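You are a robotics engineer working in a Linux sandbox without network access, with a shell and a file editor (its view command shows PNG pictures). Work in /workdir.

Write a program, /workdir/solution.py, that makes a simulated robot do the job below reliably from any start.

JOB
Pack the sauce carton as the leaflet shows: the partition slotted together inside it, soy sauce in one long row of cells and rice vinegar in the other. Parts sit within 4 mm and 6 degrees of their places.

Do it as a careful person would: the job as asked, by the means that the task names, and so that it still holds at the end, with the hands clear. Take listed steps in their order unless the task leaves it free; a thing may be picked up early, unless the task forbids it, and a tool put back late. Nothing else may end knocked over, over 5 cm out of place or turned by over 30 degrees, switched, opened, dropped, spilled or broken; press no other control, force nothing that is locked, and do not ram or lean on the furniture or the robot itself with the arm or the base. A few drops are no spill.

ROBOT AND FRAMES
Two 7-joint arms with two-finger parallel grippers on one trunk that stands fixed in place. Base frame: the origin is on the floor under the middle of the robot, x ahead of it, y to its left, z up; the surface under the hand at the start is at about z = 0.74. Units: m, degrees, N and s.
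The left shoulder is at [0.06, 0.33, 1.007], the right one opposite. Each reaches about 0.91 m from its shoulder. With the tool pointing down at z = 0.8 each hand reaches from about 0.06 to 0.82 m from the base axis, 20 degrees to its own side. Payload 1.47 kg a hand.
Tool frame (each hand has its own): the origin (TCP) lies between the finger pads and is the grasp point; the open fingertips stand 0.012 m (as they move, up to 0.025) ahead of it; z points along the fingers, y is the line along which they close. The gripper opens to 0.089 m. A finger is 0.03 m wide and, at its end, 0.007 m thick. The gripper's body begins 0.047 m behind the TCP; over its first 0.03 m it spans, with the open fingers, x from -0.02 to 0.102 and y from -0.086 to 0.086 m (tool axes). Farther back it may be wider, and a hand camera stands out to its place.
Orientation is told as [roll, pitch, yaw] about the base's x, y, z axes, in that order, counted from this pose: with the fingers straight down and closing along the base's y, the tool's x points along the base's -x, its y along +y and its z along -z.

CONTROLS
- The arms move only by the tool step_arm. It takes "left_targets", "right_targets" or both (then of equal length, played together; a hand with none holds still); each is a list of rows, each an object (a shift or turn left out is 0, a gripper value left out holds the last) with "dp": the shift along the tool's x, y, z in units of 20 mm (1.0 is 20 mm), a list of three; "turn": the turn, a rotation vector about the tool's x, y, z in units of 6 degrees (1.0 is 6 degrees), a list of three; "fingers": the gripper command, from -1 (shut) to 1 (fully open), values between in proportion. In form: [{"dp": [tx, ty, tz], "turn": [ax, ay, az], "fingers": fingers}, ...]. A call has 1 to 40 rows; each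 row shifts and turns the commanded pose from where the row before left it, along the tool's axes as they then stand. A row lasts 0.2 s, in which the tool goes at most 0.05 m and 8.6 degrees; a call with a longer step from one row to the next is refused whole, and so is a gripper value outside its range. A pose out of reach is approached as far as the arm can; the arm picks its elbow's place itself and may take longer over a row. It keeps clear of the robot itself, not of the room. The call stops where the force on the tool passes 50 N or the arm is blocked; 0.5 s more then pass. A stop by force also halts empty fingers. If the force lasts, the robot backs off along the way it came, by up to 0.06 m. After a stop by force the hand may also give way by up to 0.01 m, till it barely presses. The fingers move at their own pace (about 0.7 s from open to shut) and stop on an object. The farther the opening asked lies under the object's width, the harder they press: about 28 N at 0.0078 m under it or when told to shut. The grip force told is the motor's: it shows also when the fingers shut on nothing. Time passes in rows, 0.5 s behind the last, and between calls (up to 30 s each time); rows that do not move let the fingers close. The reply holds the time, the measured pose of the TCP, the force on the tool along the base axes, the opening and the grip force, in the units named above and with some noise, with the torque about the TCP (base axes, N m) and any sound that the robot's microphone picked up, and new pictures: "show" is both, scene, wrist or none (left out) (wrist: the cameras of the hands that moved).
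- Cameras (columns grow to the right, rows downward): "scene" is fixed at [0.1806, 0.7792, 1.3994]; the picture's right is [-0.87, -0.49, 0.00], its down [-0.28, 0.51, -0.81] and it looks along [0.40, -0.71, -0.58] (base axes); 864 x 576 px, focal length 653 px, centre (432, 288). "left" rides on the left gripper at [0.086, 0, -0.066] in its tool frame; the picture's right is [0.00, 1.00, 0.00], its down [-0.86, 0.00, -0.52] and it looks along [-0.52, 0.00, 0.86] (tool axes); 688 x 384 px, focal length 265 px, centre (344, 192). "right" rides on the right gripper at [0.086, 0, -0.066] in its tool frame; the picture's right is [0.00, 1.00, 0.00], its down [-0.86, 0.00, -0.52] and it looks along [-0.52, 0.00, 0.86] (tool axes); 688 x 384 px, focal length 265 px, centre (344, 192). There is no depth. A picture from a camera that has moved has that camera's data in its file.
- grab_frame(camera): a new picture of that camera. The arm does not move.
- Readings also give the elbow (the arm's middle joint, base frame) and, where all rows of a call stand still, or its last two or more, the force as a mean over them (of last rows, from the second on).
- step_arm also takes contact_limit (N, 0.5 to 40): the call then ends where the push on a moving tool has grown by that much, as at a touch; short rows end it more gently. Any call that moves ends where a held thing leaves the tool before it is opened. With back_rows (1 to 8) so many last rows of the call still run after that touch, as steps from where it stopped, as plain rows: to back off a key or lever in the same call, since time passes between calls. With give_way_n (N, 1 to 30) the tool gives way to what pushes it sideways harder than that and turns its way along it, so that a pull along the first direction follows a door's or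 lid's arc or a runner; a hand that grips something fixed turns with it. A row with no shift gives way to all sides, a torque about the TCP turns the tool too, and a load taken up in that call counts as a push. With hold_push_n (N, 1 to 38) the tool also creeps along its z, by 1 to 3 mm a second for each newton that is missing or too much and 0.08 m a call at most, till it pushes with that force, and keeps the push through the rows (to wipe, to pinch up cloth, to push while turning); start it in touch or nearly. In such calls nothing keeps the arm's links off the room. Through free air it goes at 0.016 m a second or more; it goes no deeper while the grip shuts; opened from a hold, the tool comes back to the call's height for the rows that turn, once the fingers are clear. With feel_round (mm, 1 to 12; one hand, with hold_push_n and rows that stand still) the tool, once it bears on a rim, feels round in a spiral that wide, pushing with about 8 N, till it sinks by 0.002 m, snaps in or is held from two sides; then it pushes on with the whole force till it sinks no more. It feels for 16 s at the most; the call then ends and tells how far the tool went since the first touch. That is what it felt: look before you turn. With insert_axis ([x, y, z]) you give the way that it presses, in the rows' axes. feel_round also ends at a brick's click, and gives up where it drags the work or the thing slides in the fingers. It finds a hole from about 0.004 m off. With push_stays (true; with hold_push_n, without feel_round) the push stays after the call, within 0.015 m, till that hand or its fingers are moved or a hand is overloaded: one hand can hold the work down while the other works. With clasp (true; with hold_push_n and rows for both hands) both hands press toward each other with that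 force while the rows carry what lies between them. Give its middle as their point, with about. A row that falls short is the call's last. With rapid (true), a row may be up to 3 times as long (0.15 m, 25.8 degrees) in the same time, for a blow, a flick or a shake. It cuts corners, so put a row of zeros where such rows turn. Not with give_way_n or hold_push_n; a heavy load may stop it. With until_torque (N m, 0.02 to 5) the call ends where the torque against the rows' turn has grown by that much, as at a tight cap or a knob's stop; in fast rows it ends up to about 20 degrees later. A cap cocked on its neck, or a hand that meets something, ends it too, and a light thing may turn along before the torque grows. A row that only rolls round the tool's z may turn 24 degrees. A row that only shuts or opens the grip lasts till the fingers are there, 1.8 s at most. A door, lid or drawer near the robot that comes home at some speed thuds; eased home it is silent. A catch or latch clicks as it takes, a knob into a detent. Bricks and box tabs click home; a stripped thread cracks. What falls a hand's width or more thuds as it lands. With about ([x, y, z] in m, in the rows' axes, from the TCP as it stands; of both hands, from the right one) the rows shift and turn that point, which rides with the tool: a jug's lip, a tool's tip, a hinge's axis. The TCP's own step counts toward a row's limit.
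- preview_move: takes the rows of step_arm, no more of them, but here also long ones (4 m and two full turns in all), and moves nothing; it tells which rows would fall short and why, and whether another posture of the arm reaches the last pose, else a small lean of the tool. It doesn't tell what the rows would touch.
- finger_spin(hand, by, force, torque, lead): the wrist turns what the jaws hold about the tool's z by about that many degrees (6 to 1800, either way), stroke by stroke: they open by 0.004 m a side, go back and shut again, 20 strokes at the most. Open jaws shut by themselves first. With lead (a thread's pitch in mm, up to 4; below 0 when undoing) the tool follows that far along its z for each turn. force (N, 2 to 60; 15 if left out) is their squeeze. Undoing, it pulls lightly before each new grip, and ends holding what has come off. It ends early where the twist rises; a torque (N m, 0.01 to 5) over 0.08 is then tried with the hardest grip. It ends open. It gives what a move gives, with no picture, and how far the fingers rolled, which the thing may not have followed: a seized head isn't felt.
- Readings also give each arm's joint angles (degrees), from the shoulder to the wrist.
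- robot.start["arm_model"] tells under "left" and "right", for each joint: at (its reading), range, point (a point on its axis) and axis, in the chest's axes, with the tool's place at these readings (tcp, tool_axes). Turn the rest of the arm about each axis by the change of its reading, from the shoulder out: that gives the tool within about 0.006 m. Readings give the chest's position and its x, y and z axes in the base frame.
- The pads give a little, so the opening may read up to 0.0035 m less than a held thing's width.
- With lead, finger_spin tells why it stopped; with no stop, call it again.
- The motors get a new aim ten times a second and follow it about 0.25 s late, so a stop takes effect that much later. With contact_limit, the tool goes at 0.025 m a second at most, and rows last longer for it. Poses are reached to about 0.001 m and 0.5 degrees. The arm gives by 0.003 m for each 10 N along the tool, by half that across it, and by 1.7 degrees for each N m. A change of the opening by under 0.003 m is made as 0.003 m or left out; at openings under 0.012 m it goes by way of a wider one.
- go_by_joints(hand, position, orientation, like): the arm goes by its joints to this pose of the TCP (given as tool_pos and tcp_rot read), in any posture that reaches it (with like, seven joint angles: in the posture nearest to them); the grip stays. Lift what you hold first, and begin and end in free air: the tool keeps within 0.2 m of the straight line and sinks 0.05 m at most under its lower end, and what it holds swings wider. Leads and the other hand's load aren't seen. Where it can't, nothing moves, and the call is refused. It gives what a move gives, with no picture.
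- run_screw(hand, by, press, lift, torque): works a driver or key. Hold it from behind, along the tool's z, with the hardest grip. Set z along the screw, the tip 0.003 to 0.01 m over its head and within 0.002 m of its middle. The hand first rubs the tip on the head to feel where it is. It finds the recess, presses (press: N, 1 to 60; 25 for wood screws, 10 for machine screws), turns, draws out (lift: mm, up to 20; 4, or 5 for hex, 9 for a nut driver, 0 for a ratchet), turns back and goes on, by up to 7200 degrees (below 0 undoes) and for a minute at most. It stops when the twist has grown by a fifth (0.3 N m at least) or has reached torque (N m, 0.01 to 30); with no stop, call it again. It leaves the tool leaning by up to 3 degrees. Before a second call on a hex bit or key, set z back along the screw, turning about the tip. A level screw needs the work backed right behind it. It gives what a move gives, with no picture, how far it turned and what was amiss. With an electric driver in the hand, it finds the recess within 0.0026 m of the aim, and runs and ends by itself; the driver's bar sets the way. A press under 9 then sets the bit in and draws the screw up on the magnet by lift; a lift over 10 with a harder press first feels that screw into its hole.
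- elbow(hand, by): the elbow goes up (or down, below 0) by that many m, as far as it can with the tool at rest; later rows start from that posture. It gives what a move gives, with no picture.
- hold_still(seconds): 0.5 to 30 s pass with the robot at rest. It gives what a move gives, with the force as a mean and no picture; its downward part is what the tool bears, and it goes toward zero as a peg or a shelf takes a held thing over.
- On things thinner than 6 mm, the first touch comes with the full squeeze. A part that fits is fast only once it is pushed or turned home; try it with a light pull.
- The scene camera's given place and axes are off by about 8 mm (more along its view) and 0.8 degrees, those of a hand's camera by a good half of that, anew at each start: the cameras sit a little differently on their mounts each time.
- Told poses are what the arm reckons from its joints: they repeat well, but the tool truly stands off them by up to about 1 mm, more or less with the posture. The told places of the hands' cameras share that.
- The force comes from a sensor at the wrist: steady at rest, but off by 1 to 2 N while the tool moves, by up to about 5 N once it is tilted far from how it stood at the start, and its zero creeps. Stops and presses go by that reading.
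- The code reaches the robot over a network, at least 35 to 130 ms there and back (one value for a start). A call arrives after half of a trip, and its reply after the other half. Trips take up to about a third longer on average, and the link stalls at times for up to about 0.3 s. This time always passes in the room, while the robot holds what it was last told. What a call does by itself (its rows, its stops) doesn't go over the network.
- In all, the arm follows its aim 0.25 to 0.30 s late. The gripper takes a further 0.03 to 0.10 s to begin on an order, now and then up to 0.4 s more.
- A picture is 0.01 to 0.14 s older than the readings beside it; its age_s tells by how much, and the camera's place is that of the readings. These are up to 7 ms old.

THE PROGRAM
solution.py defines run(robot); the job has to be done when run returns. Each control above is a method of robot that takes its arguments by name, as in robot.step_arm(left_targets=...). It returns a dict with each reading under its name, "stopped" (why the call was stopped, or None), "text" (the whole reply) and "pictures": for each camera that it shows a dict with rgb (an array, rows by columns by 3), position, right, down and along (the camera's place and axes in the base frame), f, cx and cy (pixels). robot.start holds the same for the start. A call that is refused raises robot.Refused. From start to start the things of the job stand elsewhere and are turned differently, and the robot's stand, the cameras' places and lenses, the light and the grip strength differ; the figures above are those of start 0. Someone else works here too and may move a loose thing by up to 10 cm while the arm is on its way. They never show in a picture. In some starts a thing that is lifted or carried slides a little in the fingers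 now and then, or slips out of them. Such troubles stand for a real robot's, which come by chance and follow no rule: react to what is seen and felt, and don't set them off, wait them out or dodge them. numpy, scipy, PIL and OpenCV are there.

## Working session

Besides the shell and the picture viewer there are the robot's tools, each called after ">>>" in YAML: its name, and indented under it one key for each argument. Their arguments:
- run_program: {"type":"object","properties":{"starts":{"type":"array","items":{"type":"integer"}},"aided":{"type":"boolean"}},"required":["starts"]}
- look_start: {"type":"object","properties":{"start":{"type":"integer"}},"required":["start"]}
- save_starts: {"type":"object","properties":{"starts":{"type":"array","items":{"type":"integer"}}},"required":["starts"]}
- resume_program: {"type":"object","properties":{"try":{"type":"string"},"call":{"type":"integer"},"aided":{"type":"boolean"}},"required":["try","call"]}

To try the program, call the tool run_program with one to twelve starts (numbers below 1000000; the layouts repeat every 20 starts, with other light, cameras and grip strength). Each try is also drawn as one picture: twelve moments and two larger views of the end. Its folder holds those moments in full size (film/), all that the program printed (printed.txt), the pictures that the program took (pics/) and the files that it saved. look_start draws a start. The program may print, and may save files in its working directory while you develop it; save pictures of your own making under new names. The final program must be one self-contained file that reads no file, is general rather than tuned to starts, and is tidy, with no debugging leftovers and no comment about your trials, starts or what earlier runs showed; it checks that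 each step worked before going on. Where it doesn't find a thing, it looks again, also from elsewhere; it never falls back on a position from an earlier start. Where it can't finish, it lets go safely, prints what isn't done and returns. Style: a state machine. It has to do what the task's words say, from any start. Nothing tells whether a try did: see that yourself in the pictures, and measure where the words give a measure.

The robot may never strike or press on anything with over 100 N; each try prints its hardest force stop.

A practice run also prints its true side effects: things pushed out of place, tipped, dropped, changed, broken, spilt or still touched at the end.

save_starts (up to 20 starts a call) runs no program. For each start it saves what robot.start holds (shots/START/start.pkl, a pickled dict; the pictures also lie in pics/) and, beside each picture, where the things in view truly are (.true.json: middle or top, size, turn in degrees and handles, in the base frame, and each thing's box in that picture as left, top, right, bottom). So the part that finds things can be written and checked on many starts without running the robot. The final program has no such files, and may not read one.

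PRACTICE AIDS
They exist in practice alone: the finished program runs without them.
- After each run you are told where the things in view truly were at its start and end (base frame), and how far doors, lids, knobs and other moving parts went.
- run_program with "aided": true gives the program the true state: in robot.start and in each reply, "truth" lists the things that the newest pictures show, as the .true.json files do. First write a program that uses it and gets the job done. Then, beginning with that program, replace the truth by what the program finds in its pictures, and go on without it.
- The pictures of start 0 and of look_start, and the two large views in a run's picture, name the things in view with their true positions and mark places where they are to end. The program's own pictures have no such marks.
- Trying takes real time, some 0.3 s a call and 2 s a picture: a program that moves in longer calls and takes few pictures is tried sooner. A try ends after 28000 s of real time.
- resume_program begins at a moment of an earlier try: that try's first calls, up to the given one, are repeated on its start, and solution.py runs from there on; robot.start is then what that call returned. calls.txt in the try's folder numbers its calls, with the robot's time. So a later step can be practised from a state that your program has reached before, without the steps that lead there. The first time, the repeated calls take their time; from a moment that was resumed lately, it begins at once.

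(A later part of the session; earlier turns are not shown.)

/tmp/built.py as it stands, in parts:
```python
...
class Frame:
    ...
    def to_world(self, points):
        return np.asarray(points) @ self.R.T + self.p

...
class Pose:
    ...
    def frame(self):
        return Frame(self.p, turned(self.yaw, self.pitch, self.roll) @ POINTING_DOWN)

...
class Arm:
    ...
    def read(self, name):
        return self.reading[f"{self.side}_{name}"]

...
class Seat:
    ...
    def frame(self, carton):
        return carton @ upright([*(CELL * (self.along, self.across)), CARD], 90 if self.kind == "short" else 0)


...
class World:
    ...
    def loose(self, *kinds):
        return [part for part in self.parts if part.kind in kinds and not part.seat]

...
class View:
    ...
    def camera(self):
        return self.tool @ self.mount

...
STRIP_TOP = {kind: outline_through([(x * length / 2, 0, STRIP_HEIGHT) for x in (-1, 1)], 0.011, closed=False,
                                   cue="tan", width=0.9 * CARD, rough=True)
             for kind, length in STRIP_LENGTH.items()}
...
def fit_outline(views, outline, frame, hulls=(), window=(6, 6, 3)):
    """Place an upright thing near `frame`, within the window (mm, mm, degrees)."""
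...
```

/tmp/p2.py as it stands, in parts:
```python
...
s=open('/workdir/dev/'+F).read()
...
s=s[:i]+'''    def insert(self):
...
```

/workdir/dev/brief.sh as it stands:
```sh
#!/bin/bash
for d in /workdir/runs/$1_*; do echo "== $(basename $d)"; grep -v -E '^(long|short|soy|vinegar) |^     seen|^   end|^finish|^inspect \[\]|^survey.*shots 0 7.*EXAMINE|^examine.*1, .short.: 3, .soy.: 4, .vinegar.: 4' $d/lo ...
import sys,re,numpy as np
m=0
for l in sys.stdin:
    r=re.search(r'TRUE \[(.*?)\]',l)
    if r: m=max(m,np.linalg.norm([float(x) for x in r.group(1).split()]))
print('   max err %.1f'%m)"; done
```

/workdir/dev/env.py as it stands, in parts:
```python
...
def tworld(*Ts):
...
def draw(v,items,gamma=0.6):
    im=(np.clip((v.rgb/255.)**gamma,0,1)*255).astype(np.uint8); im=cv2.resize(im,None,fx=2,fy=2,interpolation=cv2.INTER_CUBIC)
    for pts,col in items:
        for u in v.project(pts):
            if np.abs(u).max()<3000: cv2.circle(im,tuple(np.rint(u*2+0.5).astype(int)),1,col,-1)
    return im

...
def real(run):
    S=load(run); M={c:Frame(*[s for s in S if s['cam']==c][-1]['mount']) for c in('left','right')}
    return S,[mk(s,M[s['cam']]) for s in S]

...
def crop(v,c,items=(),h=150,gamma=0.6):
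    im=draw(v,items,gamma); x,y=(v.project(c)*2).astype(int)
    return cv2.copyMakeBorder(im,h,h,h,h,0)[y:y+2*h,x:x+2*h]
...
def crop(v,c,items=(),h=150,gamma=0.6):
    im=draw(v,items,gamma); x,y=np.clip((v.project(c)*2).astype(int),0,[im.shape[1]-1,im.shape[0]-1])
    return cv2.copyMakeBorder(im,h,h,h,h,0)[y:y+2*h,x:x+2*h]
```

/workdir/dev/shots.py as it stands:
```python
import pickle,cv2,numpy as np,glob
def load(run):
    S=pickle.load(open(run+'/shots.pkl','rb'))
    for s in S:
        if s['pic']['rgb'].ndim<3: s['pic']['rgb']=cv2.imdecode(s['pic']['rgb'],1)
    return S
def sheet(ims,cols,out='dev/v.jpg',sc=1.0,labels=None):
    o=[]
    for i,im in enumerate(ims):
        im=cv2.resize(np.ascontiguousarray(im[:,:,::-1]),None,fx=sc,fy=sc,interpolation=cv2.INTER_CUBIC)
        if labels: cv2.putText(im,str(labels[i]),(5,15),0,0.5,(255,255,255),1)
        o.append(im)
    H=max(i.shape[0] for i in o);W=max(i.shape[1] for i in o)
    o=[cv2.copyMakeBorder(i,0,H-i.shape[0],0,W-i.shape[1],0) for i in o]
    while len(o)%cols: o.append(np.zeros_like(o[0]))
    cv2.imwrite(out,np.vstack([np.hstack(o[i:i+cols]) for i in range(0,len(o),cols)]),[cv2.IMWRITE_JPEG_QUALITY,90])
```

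>>> run_program:
  starts: [140,141,142,143,144,145,146,147,148,149,150,151]
  aided: true

```text
start 140: the program ran to its end; ended at 512 s after 306 calls; force stops 0; side effects: none; picture: runs/032_start140/film.png
truly, at the start (base frame, m): open sauce carton middle [0.552, 0.093, 0.773], turned -92.0 degrees; long partition strip middle [0.558, 0.372, 0.795], turned -84.0 degrees; short partition strip middle [0.504, 0.309, 0.795], turned -84.0 degrees; short partition strip middle [0.617, 0.437, 0.795], turned -84.0 degrees; short partition strip middle [0.438, 0.418, 0.795], turned -84.0 degrees; soy sauce bottle middle [0.683, 0.085, 0.815], turned 11.0 degrees; soy sauce bottle middle [0.596, -0.27, 0.815], turned 43.0 degrees; soy sauce bottle middle [0.388, -0.1, 0.815], turned -134.0 degrees; soy sauce bottle middle [0.428, 0.098, 0.815], turned -21.0 degrees; rice vinegar bottle middle [0.677, -0.181, 0.815], turned 83.0 degrees; rice vinegar bottle middle [0.51, -0.095, 0.815], turned 28.0 degrees; rice vinegar bottle middle [0.709, -0.289, 0.815], turned -13.0 degrees; rice vinegar bottle middle [0.627, -0.072, 0.815], turned 166.0 degrees; strip holder middle [0.533, 0.37, 0.753], turned -84.0 degrees
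truly, at the end (base frame, m): open sauce carton middle [0.553, 0.094, 0.773], turned -92.0 degrees; long partition strip middle [0.553, 0.094, 0.789], turned 88.0 degrees; short partition strip middle [0.553, 0.094, 0.789], turned -2.0 degrees; short partition strip middle [0.555, 0.15, 0.789], turned 178.0 degrees; short partition strip middle [0.551, 0.038, 0.789], turned 178.0 degrees; soy sauce bottle middle [0.579, 0.065, 0.819], turned -132.0 degrees; soy sauce bottle middle [0.585, 0.177, 0.819], turned -27.0 degrees; rice vinegar bottle middle [0.525, 0.123, 0.819], turned 44.0 degrees; rice vinegar bottle middle [0.522, 0.009, 0.819], turned 20.0 degrees; rice vinegar bottle middle [0.528, 0.18, 0.819], turned -172.0 degrees; strip holder middle [0.533, 0.37, 0.753], turned -84.0 degrees
The carton is packed.

start 141: the program ran to its end; ended at 515 s after 296 calls; force stops 0; side effects: none; picture: runs/032_start141/film.png
truly, at the start (base frame, m): open sauce carton middle [0.627, 0.09, 0.773], turned 77.0 degrees; long partition strip middle [0.562, 0.368, 0.795], turned -92.0 degrees; short partition strip middle [0.5, 0.311, 0.795], turned -92.0 degrees; short partition strip middle [0.629, 0.424, 0.795], turned -92.0 degrees; short partition strip middle [0.449, 0.429, 0.795], turned -92.0 degrees; soy sauce bottle middle [0.482, -0.005, 0.815], turned 28.0 degrees; soy sauce bottle middle [0.472, -0.266, 0.815], turned -9.0 degrees; soy sauce bottle middle [0.593, -0.191, 0.815], turned 25.0 degrees; soy sauce bottle middle [0.415, -0.407, 0.815], turned 141.0 degrees; rice vinegar bottle middle [0.563, -0.108, 0.815], turned 3.0 degrees; rice vinegar bottle middle [0.818, -0.315, 0.815], turned 178.0 degrees; rice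 vinegar bottle middle [0.661, -0.271, 0.815], turned 98.0 degrees; rice vinegar bottle middle [0.71, -0.144, 0.815], turned 57.0 degrees; strip holder middle [0.537, 0.368, 0.753], turned -92.0 degrees
truly, at the end (base frame, m): open sauce carton middle [0.628, 0.091, 0.773], turned 77.0 degrees; long partition strip middle [0.629, 0.091, 0.789], turned 77.0 degrees; short partition strip middle [0.628, 0.092, 0.789], turned 169.0 degrees; short partition strip middle [0.616, 0.037, 0.789], turned 168.0 degrees; short partition strip middle [0.641, 0.146, 0.789], turned 168.0 degrees; soy sauce bottle middle [0.674, 0.167, 0.819], turned 29.0 degrees; soy sauce bottle middle [0.651, 0.059, 0.819], turned 16.0 degrees; soy sauce bottle middle [0.663, 0.112, 0.819], turned 46.0 degrees; soy sauce bottle middle [0.636, 0.002, 0.819], turned -177.0 degrees; rice vinegar bottle middle [0.62, 0.18, 0.819], turned 19.0 degrees; rice vinegar bottle middle [0.582, 0.016, 0.819], turned -150.0 degrees; rice vinegar bottle middle [0.594, 0.069, 0.819], turned 130.0 degrees; rice vinegar bottle middle [0.606, 0.124, 0.819], turned 84.0 degrees; strip holder middle [0.537, 0.368, 0.753], turned -92.0 degrees
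The carton is packed.

start 142: the program ran to its end; ended at 506 s after 301 calls; force stops 0; side effects: none; picture: runs/032_start142/film.png
truly, at the start (base frame, m): open sauce carton middle [0.39, -0.095, 0.773], turned -143.0 degrees; long partition strip middle [0.522, 0.23, 0.795], turned -75.0 degrees; short partition strip middle [0.478, 0.158, 0.795], turned -75.0 degrees; short partition strip middle [0.569, 0.302, 0.795], turned -75.0 degrees; short partition strip middle [0.395, 0.256, 0.795], turned -75.0 degrees; soy sauce bottle middle [0.565, -0.191, 0.815], turned 21.0 degrees; soy sauce bottle middle [0.518, -0.344, 0.815], turned -7.0 degrees; soy sauce bottle middle [0.353, -0.499, 0.815], turned -174.0 degrees; soy sauce bottle middle [0.41, -0.327, 0.815], turned -170.0 degrees; rice vinegar bottle middle [0.651, -0.332, 0.815], turned -94.0 degrees; rice vinegar bottle middle [0.427, -0.526, 0.815], turned -91.0 degrees; rice vinegar bottle middle [0.571, -0.49, 0.815], turned 61.0 degrees; rice vinegar bottle middle [0.296, -0.343, 0.815], turned 146.0 degrees; strip holder middle [0.497, 0.223, 0.753], turned -75.0 degrees; leaflet middle [0.795, -0.084, 0.873], turned -92.0 degrees
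truly, at the end (base frame, m): open sauce carton middle [0.389, -0.096, 0.773], turned -143.0 degrees; long partition strip middle [0.39, -0.095, 0.789], turned 37.0 degrees; short partition strip middle [0.39, -0.096, 0.789], turned -53.0 degrees; short partition strip middle [0.435, -0.062, 0.789], turned -53.0 degrees; short partition strip middle [0.345, -0.129, 0.789], turned -54.0 degrees; soy sauce bottle middle [0.474, -0.069, 0.819], turned 39.0 degrees; soy sauce bottle middle [0.384, -0.137, 0.819], turned 25.0 degrees; soy sauce bottle middle [0.339, -0.169, 0.819], turned -115.0 degrees; soy sauce bottle middle [0.429, -0.102, 0.819], turned -139.0 degrees; rice vinegar bottle middle [0.395, -0.057, 0.819], turned -55.0 degrees; rice vinegar bottle middle [0.351, -0.089, 0.819], turned -23.0 degrees; rice vinegar bottle middle [0.304, -0.125, 0.819], turned 119.0 degrees; rice vinegar bottle middle [0.439, -0.023, 0.819], turned -171.0 degrees
The carton is packed.

start 143: the program ran to its end; ended at 391 s after 166 calls; force stops 0; side effects: none; picture: runs/032_start143/film.png
truly, at the start (base frame, m): open sauce carton middle [0.593, 0.008, 0.773], turned -100.0 degrees; long partition strip middle [0.56, 0.354, 0.795], turned -67.0 degrees; short partition strip middle [0.527, 0.277, 0.795], turned -67.0 degrees; short partition strip middle [0.597, 0.432, 0.795], turned -67.0 degrees; short partition strip middle [0.431, 0.363, 0.795], turned -67.0 degrees; soy sauce bottle middle [0.396, -0.247, 0.815], turned 0.0 degrees; soy sauce bottle middle [0.764, -0.321, 0.815], turned 154.0 degrees; soy sauce bottle middle [0.465, -0.124, 0.815], turned 106.0 degrees; soy sauce bottle middle [0.446, -0.33, 0.815], turned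 -109.0 degrees; rice vinegar bottle middle [0.71, -0.464, 0.815], turned -9.0 degrees; rice vinegar bottle middle [0.402, 0.004, 0.815], turned -128.0 degrees; rice vinegar bottle middle [0.6, -0.214, 0.815], turned -173.0 degrees; rice vinegar bottle middle [0.451, -0.489, 0.815], turned -136.0 degrees; strip holder middle [0.537, 0.344, 0.753], turned -67.0 degrees
truly, at the end (base frame, m): open sauce carton middle [0.593, 0.008, 0.773], turned -100.0 degrees; long partition strip middle [0.56, 0.354, 0.795], turned -67.0 degrees; short partition strip middle [0.527, 0.277, 0.795], turned -67.0 degrees; short partition strip middle [0.597, 0.432, 0.795], turned -67.0 degrees; short partition strip middle [0.431, 0.363, 0.795], turned -67.0 degrees; soy sauce bottle middle [0.396, -0.247, 0.815], turned 0.0 degrees; soy sauce bottle middle [0.764, -0.321, 0.815], turned 154.0 degrees; soy sauce bottle middle [0.465, -0.124, 0.815], turned 106.0 degrees; soy sauce bottle middle [0.446, -0.33, 0.815], turned -109.0 degrees; rice vinegar bottle middle [0.71, -0.464, 0.815], turned -9.0 degrees; rice vinegar bottle middle [0.402, 0.004, 0.815], turned -128.0 degrees; rice vinegar bottle middle [0.6, -0.214, 0.815], turned -173.0 degrees; rice vinegar bottle middle [0.451, -0.489, 0.815], turned -136.0 degrees; strip holder middle [0.537, 0.344, 0.753], turned -67.0 degrees
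Not done: the next long strip was not found; 1 x long strip not packed; 3 x short strip not packed; 4 x soy sauce bottle not packed; 4 x rice vinegar bottle not packed

start 144: the program ran to its end; ended at 681 s after 377 calls; force stops 0; side effects: none; picture: runs/032_start144/film.png
truly, at the start (base frame, m): open sauce carton middle [0.578, 0.069, 0.773], turned -90.0 degrees; long partition strip middle [0.576, 0.372, 0.795], turned -82.0 degrees; short partition strip middle [0.525, 0.307, 0.795], turned -82.0 degrees; short partition strip middle [0.633, 0.438, 0.795], turned -82.0 degrees; short partition strip middle [0.454, 0.414, 0.795], turned -82.0 degrees; soy sauce bottle middle [0.444, 0.006, 0.815], turned 115.0 degrees; soy sauce bottle middle [0.702, -0.224, 0.815], turned -2.0 degrees; soy sauce bottle middle [0.516, -0.166, 0.815], turned 119.0 degrees; soy sauce bottle middle [0.61, -0.134, 0.815], turned 41.0 degrees; rice vinegar bottle middle [0.869, -0.349, 0.815], turned -131.0 degrees; rice vinegar bottle middle [0.702, 0.023, 0.815], turned 142.0 degrees; rice vinegar bottle middle [0.432, -0.085, 0.815], turned 142.0 degrees; rice vinegar bottle middle [0.716, -0.076, 0.815], turned 145.0 degrees; strip holder middle [0.552, 0.369, 0.753], turned -82.0 degrees
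truly, at the end (base frame, m): open sauce carton middle [0.579, 0.071, 0.773], turned -90.0 degrees; long partition strip middle [0.579, 0.07, 0.789], turned 90.0 degrees; short partition strip middle [0.579, 0.07, 0.789], turned 0.0 degrees; short partition strip middle [0.579, 0.126, 0.789], turned -180.0 degrees; short partition strip middle [0.579, 0.015, 0.789], turned -180.0 degrees; soy sauce bottle middle [0.606, 0.156, 0.819], turned 115.0 degrees; soy sauce bottle middle [0.606, -0.013, 0.819], turned 19.0 degrees; soy sauce bottle middle [0.606, 0.043, 0.819], turned 133.0 degrees; soy sauce bottle middle [0.608, 0.1, 0.819], turned 65.0 degrees; rice vinegar bottle middle [0.55, -0.015, 0.819], turned -99.0 degrees; rice vinegar bottle middle [0.551, 0.156, 0.819], turned 162.0 degrees; rice vinegar bottle middle [0.55, 0.042, 0.819], turned 146.0 degrees; rice vinegar bottle middle [0.55, 0.099, 0.819], turned 166.0 degrees; strip holder middle [0.551, 0.369, 0.753], turned -82.0 degrees
PICK: the right arm did not get to its pose: stopped in row 6 (right hand): the held thing left the tool; the commanded pose is now the measured one
PICK: the right arm did not get to its pose: stopped in row 6 (right hand): the held thing left the tool; the commanded pose is now the measured one
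The carton is packed.

start 145: the program ran to its end; ended at 616 s after 340 calls; force stops 0; side effects: none; picture: runs/032_start145/film.png
truly, at the start (base frame, m): open sauce carton middle [0.656, 0.025, 0.773], turned -11.0 degrees; long partition strip middle [0.645, 0.253, 0.795], turned -87.0 degrees; short partition strip middle [0.588, 0.192, 0.795], turned -87.0 degrees; short partition strip middle [0.707, 0.315, 0.795], turned -87.0 degrees; short partition strip middle [0.527, 0.305, 0.795], turned -87.0 degrees; soy sauce bottle middle [0.674, -0.557, 0.815], turned 150.0 degrees; soy sauce bottle middle [0.491, -0.511, 0.815], turned 140.0 degrees; soy sauce bottle middle [0.89, -0.286, 0.815], turned 138.0 degrees; soy sauce bottle middle [0.471, 0.013, 0.815], turned 143.0 degrees; rice vinegar bottle middle [0.729, -0.323, 0.815], turned 137.0 degrees; rice vinegar bottle middle [0.538, -0.333, 0.815], turned -112.0 degrees; rice vinegar bottle middle [0.654, -0.13, 0.815], turned 27.0 degrees; rice vinegar bottle middle [0.637, -0.307, 0.815], turned -48.0 degrees; strip holder middle [0.62, 0.252, 0.753], turned -87.0 degrees
truly, at the end (base frame, m): open sauce carton middle [0.631, 0.03, 0.773], turned -10.0 degrees; long partition strip middle [0.632, 0.03, 0.789], turned -10.0 degrees; short partition strip middle [0.631, 0.03, 0.789], turned -100.0 degrees; short partition strip middle [0.576, 0.04, 0.789], turned 80.0 degrees; short partition strip middle [0.687, 0.02, 0.789], turned -100.0 degrees; soy sauce bottle middle [0.552, 0.072, 0.819], turned -150.0 degrees; soy sauce bottle middle [0.607, 0.063, 0.819], turned -161.0 degrees; soy sauce bottle middle [0.665, 0.054, 0.819], turned 167.0 degrees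; soy sauce bottle middle [0.72, 0.043, 0.819], turned 132.0 degrees; rice vinegar bottle middle [0.598, 0.008, 0.819], turned 168.0 degrees; rice vinegar bottle middle [0.542, 0.016, 0.819], turned -76.0 degrees; rice vinegar bottle middle [0.709, -0.014, 0.819], turned 34.0 degrees; rice vinegar bottle middle [0.653, -0.002, 0.819], turned -22.0 degrees
The carton is packed.

start 146: the program ran to its end; ended at 576 s after 341 calls; force stops 0; side effects: none; picture: runs/032_start146/film.png
truly, at the start (base frame, m): open sauce carton middle [0.473, -0.037, 0.773], turned -1.0 degrees; long partition strip middle [0.54, 0.362, 0.795], turned -88.0 degrees; short partition strip middle [0.482, 0.302, 0.795], turned -88.0 degrees; short partition strip middle [0.603, 0.422, 0.795], turned -88.0 degrees; short partition strip middle [0.423, 0.416, 0.795], turned -88.0 degrees; soy sauce bottle middle [0.378, 0.163, 0.815], turned -126.0 degrees; soy sauce bottle middle [0.589, -0.318, 0.815], turned -21.0 degrees; soy sauce bottle middle [0.423, -0.45, 0.815], turned 169.0 degrees; soy sauce bottle middle [0.547, -0.181, 0.815], turned -70.0 degrees; rice vinegar bottle middle [0.387, -0.16, 0.815], turned -109.0 degrees; rice vinegar bottle middle [0.643, 0.073, 0.815], turned 175.0 degrees; rice vinegar bottle middle [0.647, -0.178, 0.815], turned -86.0 degrees; rice vinegar bottle middle [0.521, -0.429, 0.815], turned -89.0 degrees; strip holder middle [0.515, 0.361, 0.753], turned -88.0 degrees
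truly, at the end (base frame, m): open sauce carton middle [0.471, -0.035, 0.773], turned -1.0 degrees; long partition strip middle [0.471, -0.035, 0.789], turned 179.0 degrees; short partition strip middle [0.47, -0.036, 0.789], turned -92.0 degrees; short partition strip middle [0.414, -0.035, 0.789], turned 89.0 degrees; short partition strip middle [0.527, -0.036, 0.789], turned 89.0 degrees; soy sauce bottle middle [0.499, -0.008, 0.819], turned -147.0 degrees; soy sauce bottle middle [0.444, -0.007, 0.819], turned 18.0 degrees; soy sauce bottle middle [0.388, -0.006, 0.819], turned -128.0 degrees; soy sauce bottle middle [0.556, -0.008, 0.819], turned -54.0 degrees; rice vinegar bottle middle [0.556, -0.067, 0.819], turned -108.0 degrees; rice vinegar bottle middle [0.499, -0.065, 0.819], turned 172.0 degrees; rice vinegar bottle middle [0.442, -0.063, 0.819], turned -66.0 degrees; rice vinegar bottle middle [0.385, -0.062, 0.819], turned -38.0 degrees; strip holder middle [0.515, 0.361, 0.753], turned -88.0 degrees
The carton is packed.

start 147: the program ran to its end; ended at 537 s after 324 calls; force stops 0; side effects: none; picture: runs/032_start147/film.png
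truly, at the start (base frame, m): open sauce carton middle [0.536, 0.033, 0.773], turned -65.0 degrees; long partition strip middle [0.445, 0.366, 0.795], turned -98.0 degrees; short partition strip middle [0.378, 0.317, 0.795], turned -98.0 degrees; short partition strip middle [0.517, 0.415, 0.795], turned -98.0 degrees; short partition strip middle [0.339, 0.439, 0.795], turned -98.0 degrees; soy sauce bottle middle [0.625, -0.192, 0.815], turned 80.0 degrees; soy sauce bottle middle [0.324, -0.255, 0.815], turned -1.0 degrees; soy sauce bottle middle [0.356, -0.402, 0.815], turned -53.0 degrees; soy sauce bottle middle [0.387, 0.085, 0.815], turned 161.0 degrees; rice vinegar bottle middle [0.532, -0.205, 0.815], turned -24.0 degrees; rice vinegar bottle middle [0.36, 0.003, 0.815], turned 139.0 degrees; rice vinegar bottle middle [0.597, -0.295, 0.815], turned -36.0 degrees; rice vinegar bottle middle [0.386, -0.137, 0.815], turned -35.0 degrees; strip holder middle [0.42, 0.369, 0.753], turned -98.0 degrees; leaflet middle [0.772, -0.042, 0.873], turned -90.0 degrees
truly, at the end (base frame, m): open sauce carton middle [0.535, 0.035, 0.773], turned -65.0 degrees; long partition strip middle [0.535, 0.035, 0.789], turned 114.0 degrees; short partition strip middle [0.535, 0.036, 0.789], turned -156.0 degrees; short partition strip middle [0.558, -0.016, 0.789], turned -154.0 degrees; short partition strip middle [0.512, 0.086, 0.789], turned -155.0 degrees; soy sauce bottle middle [0.548, 0.073, 0.819], turned 105.0 degrees; soy sauce bottle middle [0.572, 0.022, 0.819], turned 18.0 degrees; soy sauce bottle middle [0.596, -0.028, 0.819], turned -10.0 degrees; soy sauce bottle middle [0.525, 0.123, 0.819], turned 154.0 degrees; rice vinegar bottle middle [0.521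, -0.002, 0.819], turned -4.0 degrees; rice vinegar bottle middle [0.474, 0.1, 0.819], turned 138.0 degrees; rice vinegar bottle middle [0.545, -0.052, 0.819], turned -10.0 degrees; rice vinegar bottle middle [0.497, 0.049, 0.819], turned -25.0 degrees; strip holder middle [0.42, 0.369, 0.753], turned -98.0 degrees
The carton is packed.

start 148: the program ran to its end; ended at 520 s after 312 calls; force stops 0; side effects: none; picture: runs/032_start148/film.png
truly, at the start (base frame, m): open sauce carton middle [0.542, -0.072, 0.773], turned -77.0 degrees; long partition strip middle [0.591, 0.228, 0.795], turned -100.0 degrees; short partition strip middle [0.522, 0.182, 0.795], turned -100.0 degrees; short partition strip middle [0.665, 0.274, 0.795], turned -100.0 degrees; short partition strip middle [0.488, 0.305, 0.795], turned -100.0 degrees; soy sauce bottle middle [0.723, -0.102, 0.815], turned -109.0 degrees; soy sauce bottle middle [0.466, -0.517, 0.815], turned 161.0 degrees; soy sauce bottle middle [0.554, -0.478, 0.815], turned 138.0 degrees; soy sauce bottle middle [0.768, -0.187, 0.815], turned -7.0 degrees; rice vinegar bottle middle [0.655, -0.241, 0.815], turned -175.0 degrees; rice vinegar bottle middle [0.545, -0.316, 0.815], turned -59.0 degrees; rice vinegar bottle middle [0.646, -0.495, 0.815], turned 158.0 degrees; rice vinegar bottle middle [0.717, -0.362, 0.815], turned 17.0 degrees; strip holder middle [0.567, 0.233, 0.753], turned -100.0 degrees
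truly, at the end (base frame, m): open sauce carton middle [0.542, -0.072, 0.773], turned -77.0 degrees; long partition strip middle [0.542, -0.072, 0.789], turned 103.0 degrees; short partition strip middle [0.542, -0.071, 0.789], turned 13.0 degrees; short partition strip middle [0.555, -0.127, 0.789], turned -167.0 degrees; short partition strip middle [0.529, -0.018, 0.789], turned -167.0 degrees; soy sauce bottle middle [0.549, 0.016, 0.819], turned -93.0 degrees; soy sauce bottle middle [0.589, -0.146, 0.819], turned -155.0 degrees; soy sauce bottle middle [0.576, -0.093, 0.819], turned 179.0 degrees; soy sauce bottle middle [0.563, -0.037, 0.819], turned 11.0 degrees; rice vinegar bottle middle [0.495, 0.003, 0.819], turned -145.0 degrees; rice vinegar bottle middle [0.508, -0.05, 0.819], turned -29.0 degrees; rice vinegar bottle middle [0.534, -0.16, 0.819], turned -166.0 degrees; rice vinegar bottle middle [0.522, -0.105, 0.819], turned 45.0 degrees
The carton is packed.

start 149: the program ran to its end; ended at 513 s after 304 calls; force stops 0; side effects: none; picture: runs/032_start149/film.png
truly, at the start (base frame, m): open sauce carton middle [0.399, 0.05, 0.773], turned -155.0 degrees; long partition strip middle [0.39, 0.315, 0.795], turned -79.0 degrees; short partition strip middle [0.342, 0.246, 0.795], turned -79.0 degrees; short partition strip middle [0.442, 0.384, 0.795], turned -79.0 degrees; short partition strip middle [0.266, 0.35, 0.795], turned -79.0 degrees; soy sauce bottle middle [0.522, -0.292, 0.815], turned -47.0 degrees; soy sauce bottle middle [0.245, -0.412, 0.815], turned 154.0 degrees; soy sauce bottle middle [0.276, -0.097, 0.815], turned -2.0 degrees; soy sauce bottle middle [0.439, -0.213, 0.815], turned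 64.0 degrees; rice vinegar bottle middle [0.432, -0.295, 0.815], turned 32.0 degrees; rice vinegar bottle middle [0.299, -0.226, 0.815], turned 1.0 degrees; rice vinegar bottle middle [0.39, -0.464, 0.815], turned -112.0 degrees; rice vinegar bottle middle [0.628, -0.257, 0.815], turned -170.0 degrees; strip holder middle [0.365, 0.31, 0.753], turned -79.0 degrees; leaflet middle [0.681, 0.088, 0.873], turned -82.0 degrees
truly, at the end (base frame, m): open sauce carton middle [0.397, 0.048, 0.773], turned -155.0 degrees; long partition strip middle [0.396, 0.048, 0.789], turned 25.0 degrees; short partition strip middle [0.396, 0.048, 0.789], turned -65.0 degrees; short partition strip middle [0.447, 0.072, 0.789], turned 114.0 degrees; short partition strip middle [0.345, 0.025, 0.789], turned 114.0 degrees; soy sauce bottle middle [0.382, 0.011, 0.819], turned -5.0 degrees; soy sauce bottle middle [0.331, -0.013, 0.819], turned -133.0 degrees; soy sauce bottle middle [0.483, 0.059, 0.819], turned -7.0 degrees; soy sauce bottle middle [0.433, 0.034, 0.819], turned 91.0 degrees; rice vinegar bottle middle [0.411, 0.086, 0.819], turned 77.0 degrees; rice vinegar bottle middle [0.46, 0.11, 0.819], turned 25.0 degrees; rice vinegar bottle middle [0.308, 0.038, 0.819], turned -33.0 degrees; rice vinegar bottle middle [0.359, 0.063, 0.819], turned -123.0 degrees; strip holder middle [0.365, 0.31, 0.753], turned -79.0 degrees
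The carton is packed.

start 150: the program ran to its end; ended at 622 s after 362 calls; force stops 0; side effects: none; picture: runs/032_start150/film.png
truly, at the start (base frame, m): open sauce carton middle [0.405, 0.112, 0.773], turned 175.0 degrees; long partition strip middle [0.424, 0.389, 0.795], turned -80.0 degrees; short partition strip middle [0.375, 0.322, 0.795], turned -80.0 degrees; short partition strip middle [0.478, 0.458, 0.795], turned -80.0 degrees; short partition strip middle [0.301, 0.427, 0.795], turned -80.0 degrees; soy sauce bottle middle [0.536, -0.031, 0.815], turned -8.0 degrees; soy sauce bottle middle [0.736, -0.14, 0.815], turned -139.0 degrees; soy sauce bottle middle [0.399, -0.252, 0.815], turned -151.0 degrees; soy sauce bottle middle [0.53, -0.146, 0.815], turned -106.0 degrees; rice vinegar bottle middle [0.418, -0.378, 0.815], turned 113.0 degrees; rice vinegar bottle middle [0.305, -0.104, 0.815], turned -45.0 degrees; rice vinegar bottle middle [0.511, -0.281, 0.815], turned 144.0 degrees; rice vinegar bottle middle [0.627, -0.277, 0.815], turned -175.0 degrees; leaflet middle [0.717, 0.13, 0.873], turned -96.0 degrees; strip holder middle [0.399, 0.385, 0.753], turned -80.0 degrees
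truly, at the end (base frame, m): open sauce carton middle [0.404, 0.111, 0.773], turned 176.0 degrees; long partition strip middle [0.404, 0.111, 0.789], turned 176.0 degrees; short partition strip middle [0.404, 0.111, 0.789], turned -94.0 degrees; short partition strip middle [0.349, 0.115, 0.789], turned 86.0 degrees; short partition strip middle [0.46, 0.107, 0.789], turned 83.0 degrees; soy sauce bottle middle [0.492, 0.131, 0.819], turned 1.0 degrees; soy sauce bottle middle [0.321, 0.145, 0.819], turned -124.0 degrees; soy sauce bottle middle [0.378, 0.141, 0.819], turned -108.0 degrees; soy sauce bottle middle [0.434, 0.137, 0.819], turned -79.0 degrees; rice vinegar bottle middle [0.317, 0.09, 0.819], turned 179.0 degrees; rice vinegar bottle middle [0.487, 0.077, 0.819], turned -39.0 degrees; rice vinegar bottle middle [0.43, 0.082, 0.819], turned -175.0 degrees; rice vinegar bottle middle [0.373, 0.085, 0.819], turned -137.0 degrees; strip holder middle [0.399, 0.385, 0.753], turned -80.0 degrees
CHECK: the rice vinegar bottle is off its place
CARRY: the right arm did not get to its pose: stopped in row 14 (right hand): the held thing left the tool; the commanded pose is now the measured one
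The carton is packed.

start 151: the program ran to its end; ended at 494 s after 300 calls; force stops 0; side effects: none; picture: runs/032_start151/film.png
truly, at the start (base frame, m): open sauce carton middle [0.476, -0.026, 0.773], turned 177.0 degrees; long partition strip middle [0.58, 0.234, 0.795], turned -63.0 degrees; short partition strip middle [0.552, 0.155, 0.795], turned -63.0 degrees; short partition strip middle [0.612, 0.315, 0.795], turned -63.0 degrees; short partition strip middle [0.451, 0.234, 0.795], turned -63.0 degrees; soy sauce bottle middle [0.406, -0.332, 0.815], turned -99.0 degrees; soy sauce bottle middle [0.515, -0.405, 0.815], turned -14.0 degrees; soy sauce bottle middle [0.61, -0.336, 0.815], turned 114.0 degrees; soy sauce bottle middle [0.64, -0.106, 0.815], turned 178.0 degrees; rice vinegar bottle middle [0.445, -0.525, 0.815], turned -21.0 degrees; rice vinegar bottle middle [0.816, -0.41, 0.815], turned -143.0 degrees; rice vinegar bottle middle [0.536, -0.177, 0.815], turned -46.0 degrees; rice vinegar bottle middle [0.603, -0.458, 0.815], turned 84.0 degrees; strip holder middle [0.558, 0.223, 0.753], turned -63.0 degrees
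truly, at the end (base frame, m): open sauce carton middle [0.475, -0.026, 0.773], turned 178.0 degrees; long partition strip middle [0.476, -0.026, 0.789], turned -2.0 degrees; short partition strip middle [0.476, -0.026, 0.789], turned -92.0 degrees; short partition strip middle [0.42, -0.024, 0.789], turned -92.0 degrees; short partition strip middle [0.531, -0.028, 0.789], turned -92.0 degrees; soy sauce bottle middle [0.503, 0.001, 0.819], turned -62.0 degrees; soy sauce bottle middle [0.392, 0.006, 0.819], turned 40.0 degrees; soy sauce bottle middle [0.448, 0.004, 0.819], turned 155.0 degrees; soy sauce bottle middle [0.562, 0.0, 0.819], turned -170.0 degrees; rice vinegar bottle middle [0.446, -0.053, 0.819], turned 41.0 degrees; rice vinegar bottle middle [0.389, -0.05, 0.819], turned -96.0 degrees; rice vinegar bottle middle [0.557, -0.058, 0.819], turned -35.0 degrees; rice vinegar bottle middle [0.501, -0.054, 0.819], turned 129.0 degrees
The carton is packed.
```

```bash
cd /workdir; dev/brief.sh 032 190
```

```text
== 032_start140
    stand looks 4
peak MB 361
   max err 2.3
== 032_start141
    carry slide 2.2 tilt -0.2 score 0.77 INSERT shot 47
peak MB 362
   max err 1.9
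== 032_start142
peak MB 367
   max err 2.0
== 032_start143
examine t 85.9 cpu 5.7 shots 8 15 carton (array([0.593, 0.008]), -100) {'long': 0, 'short': 2, 'soy': 4, 'vinegar': 4} packed 0 lying 0 leaflet True -> CHOOSE
choose -> SEEK t 85.9 []
      fit 0.22 lean 3 [0.558 0.353 0.795] ('err', array([-1.7, -1.2,  0.4]), 0) shot 25
  seek -> CHOOSE cpu 12.6 shots 16 25 call 62 [0.0888, 0.0888]
choose -> SEEK t 140.4 []
      fit 0.23 lean 177 [0.536 0.404 0.798] ('err', array([-24. ,  49.7,   2.7]), 0) shot 35
  seek -> CHOOSE cpu 8.1 shots 26 35 call 84 [0.0888, 0.0888]
choose -> SURVEY t 190.2 []
survey t 222.8 cpu 4.8 shots 36 41 carton (array([0.593, 0.008]), -100) {'long': 0, 'short': 2, 'soy': 4, 'vinegar': 4} packed 0 lying 0 leaflet True -> EXAMINE
examine t 255.6 cpu 5.5 shots 42 46 carton (array([0.594, 0.008]), -100) {'long': 0, 'short': 3, 'soy': 4, 'vinegar': 4} packed 0 lying 0 leaflet True -> CHOOSE
choose -> SEEK t 255.6 []
  seek -> CHOOSE cpu 10.5 shots 47 51 call 123 [0.0888, 0.0888]
choose -> SURVEY t 278.5 []
survey t 318.7 cpu 5.3 shots 52 57 carton (array([0.593, 0.008]), -100) {'long': 0, 'short': 3, 'soy': 4, 'vinegar': 4} packed 0 lying 0 leaflet True -> EXAMINE
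examine t 350.7 cpu 6.9 shots 58 62 carton (array([0.594, 0.008]), -100) {'long': 0, 'short': 3, 'soy': 4, 'vinegar': 4} packed 0 lying 0 leaflet True -> CHOOSE
choose -> SEEK t 350.7 []
  seek -> CHOOSE cpu 11.0 shots 63 67 call 161 [0.0888, 0.0888]
choose -> FINISH t 372.4 ['the next long strip was not found']
peak MB 560
   max err 0.0
== 032_start144
      stop: stopped in row 6 (right hand): the held thing left the tool; the commanded pose is now the measured one
  !! pick t=311.7 call 173 shot 45: Setback('the right arm did not get to its pose: stopped in row 6 (right hand): the held thing left the tool; the commanded pose is now the measured one') 
recover -> SURVEY t 316.7 []
survey t 350.2 cpu 4.2 shots 46 53 carton (array([0.578, 0.07 ]), -90) {'long': 0, 'short': 0, 'soy': 2, 'vinegar': 4} packed 5 lying 0 leaflet True -> EXAMINE
examine t 368.0 cpu 3.7 shots 54 56 carton (array([0.578, 0.07 ]), -90) {'long': 0, 'short': 0, 'soy': 3, 'vinegar': 4} packed 5 lying 0 leaflet True -> CHOOSE
      stop: stopped in row 6 (right hand): the held thing left the tool; the commanded pose is now the measured one
  !! pick t=474.4 call 265 shot 73: Setback('the right arm did not get to its pose: stopped in row 6 (right hand): the held thing left the tool; the commanded pose is now the measured one') 
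recover -> SURVEY t 479.6 []
survey t 512.6 cpu 4.7 shots 74 81 carton (array([0.578, 0.071]), -90) {'long': 0, 'short': 0, 'soy': 0, 'vinegar': 3} packed 8 lying 0 leaflet True -> EXAMINE
examine t 532.4 cpu 4.4 shots 82 84 carton (array([0.578, 0.071]), -90) {'long': 0, 'short': 0, 'soy': 0, 'vinegar': 4} packed 8 lying 0 leaflet True -> CHOOSE
peak MB 364
   max err 1.7
== 032_start145
choose -> PULL_CARTON t 89.8 []
pull_carton -> SURVEY t 111.1 []
survey t 144.7 cpu 4.2 shots 17 23 carton (array([0.633, 0.03 ]), -10) {'long': 1, 'short': 3, 'soy': 4, 'vinegar': 4} packed 0 lying 0 leaflet True -> EXAMINE
    stand looks 4
peak MB 365
   max err 2.0
== 032_start146
    stand looks 9
peak MB 362
   max err 2.6
== 032_start147
    stand looks 6
peak MB 363
   max err 2.2
== 032_start148
    stand looks 5
peak MB 362
   max err 2.3
== 032_start149
    carry slide 14.2 tilt 0.0 score 0.85 INSERT shot 32
peak MB 366
   max err 2.6
== 032_start150
    carry slide 10.3 tilt -0.3 score 0.81 INSERT shot 42
    carry slide 16.8 tilt 1.8 score 0.77 INSERT shot 62
      stop: stopped in row 14 (right hand): the held thing left the tool; the commanded pose is now the measured one
       ['heard: thud']
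  !! carry t=480.6 call 284 shot 76: Setback('the right arm did not get to its pose: stopped in row 14 (right hand): the held thing left the tool; the commanded pose is now the measured one'
recover -> SURVEY t 484.7 []
survey t 517.2 cpu 4.7 shots 77 84 carton (array([0.404, 0.11 ]), -5) {'long': 0, 'short': 0, 'soy': 0, 'vinegar': 1} packed 10 lying 0 leaflet True -> EXAMINE
examine t 535.5 cpu 4.5 shots 85 87 carton (array([0.404, 0.111]), -4) {'long': 0, 'short': 0, 'soy': 0, 'vinegar': 2} packed 10 lying 0 leaflet True -> CHOOSE
peak MB 371
   max err 3.0
== 032_start151
peak MB 366
   max err 1.7
```

```bash
cd /workdir; cat > /tmp/t10.py <<'E'
exec(open('/workdir/dev/env.py').read())
S,V=real('runs/032_start143'); W=tworld(*[s['truth'] for s in S[:16]])
for p in W.loose('long','short'):
    o=''
    for i in range(8,16):
        f=fit_outline([V[i]],STRIP_TOP[p.kind],p.frame,(),(0,3,3)); o+=' | %d: %d %.2f d%.2f'%(i,f.seen,f.support,np.linalg.norm(V[i].camera.p-p.frame.p)) if f.seen else ''
    print(p.kind,o)
L=W.loose('long')[0]
sheet([draw(V[i],[(L.frame.to_world(STRIP_TOP['long'].points),(255,0,0))])[100:700,300:1100] for i in (11,12)],2)
E
python3 /tmp/t10.py
```

```text
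long  | 10: 4 1.00 d0.51 | 11: 7 0.03 d0.50 | 12: 10 0.35 d0.47 | 14: 20 0.53 d0.36 | 15: 20 0.50 d0.34
short  | 9: 4 1.00 d0.41 | 10: 5 1.00 d0.46 | 11: 10 0.22 d0.45 | 14: 10 0.49 d0.36 | 15: 10 0.83 d0.34
short  | 14: 10 0.94 d0.37 | 15: 10 0.42 d0.36
short  | 11: 3 0.11 d0.53 | 14: 10 0.30 d0.38 | 15: 10 0.83 d0.36
```

View /workdir/dev/v.jpg

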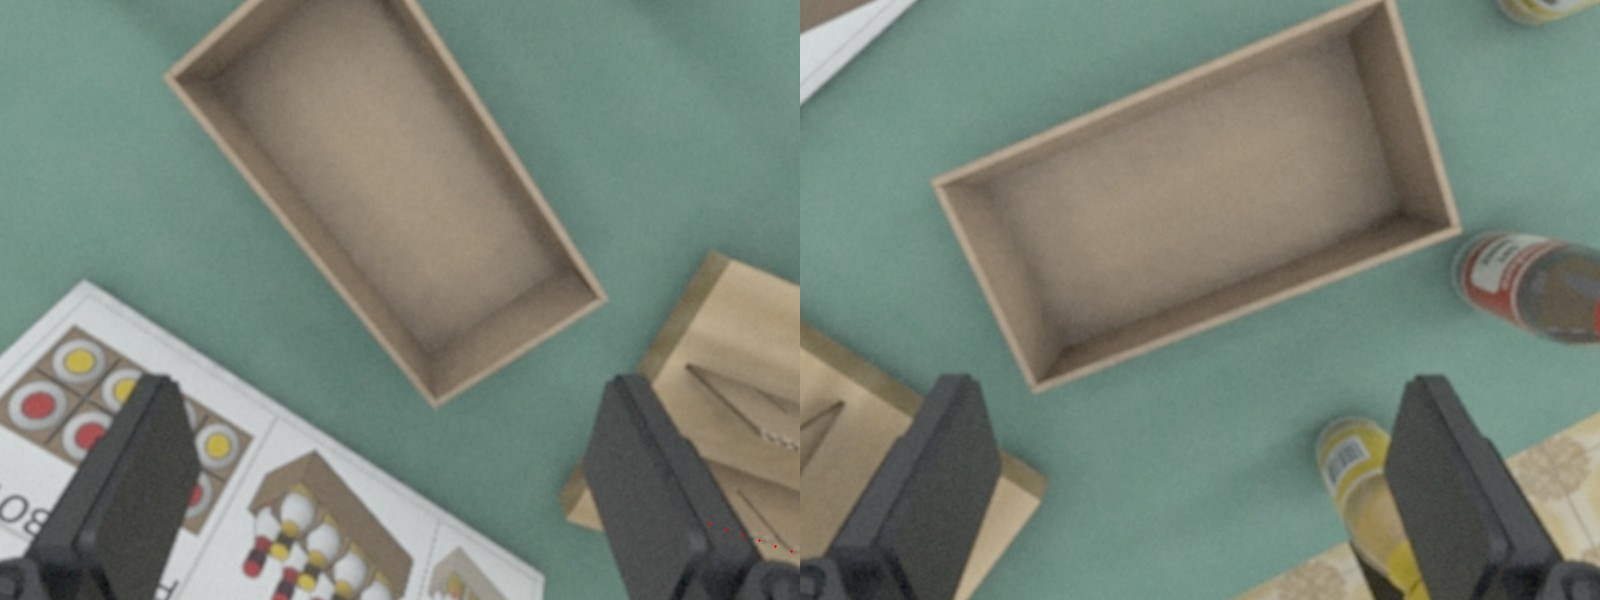

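```bash
cd /workdir; cat >> /tmp/t10.py <<'E'
sheet([crop(V[i],L.middle,h=250) for i in (14,15,22)],3)
E
python3 /tmp/t10.py >/dev/null
```

```text
(no output)
```

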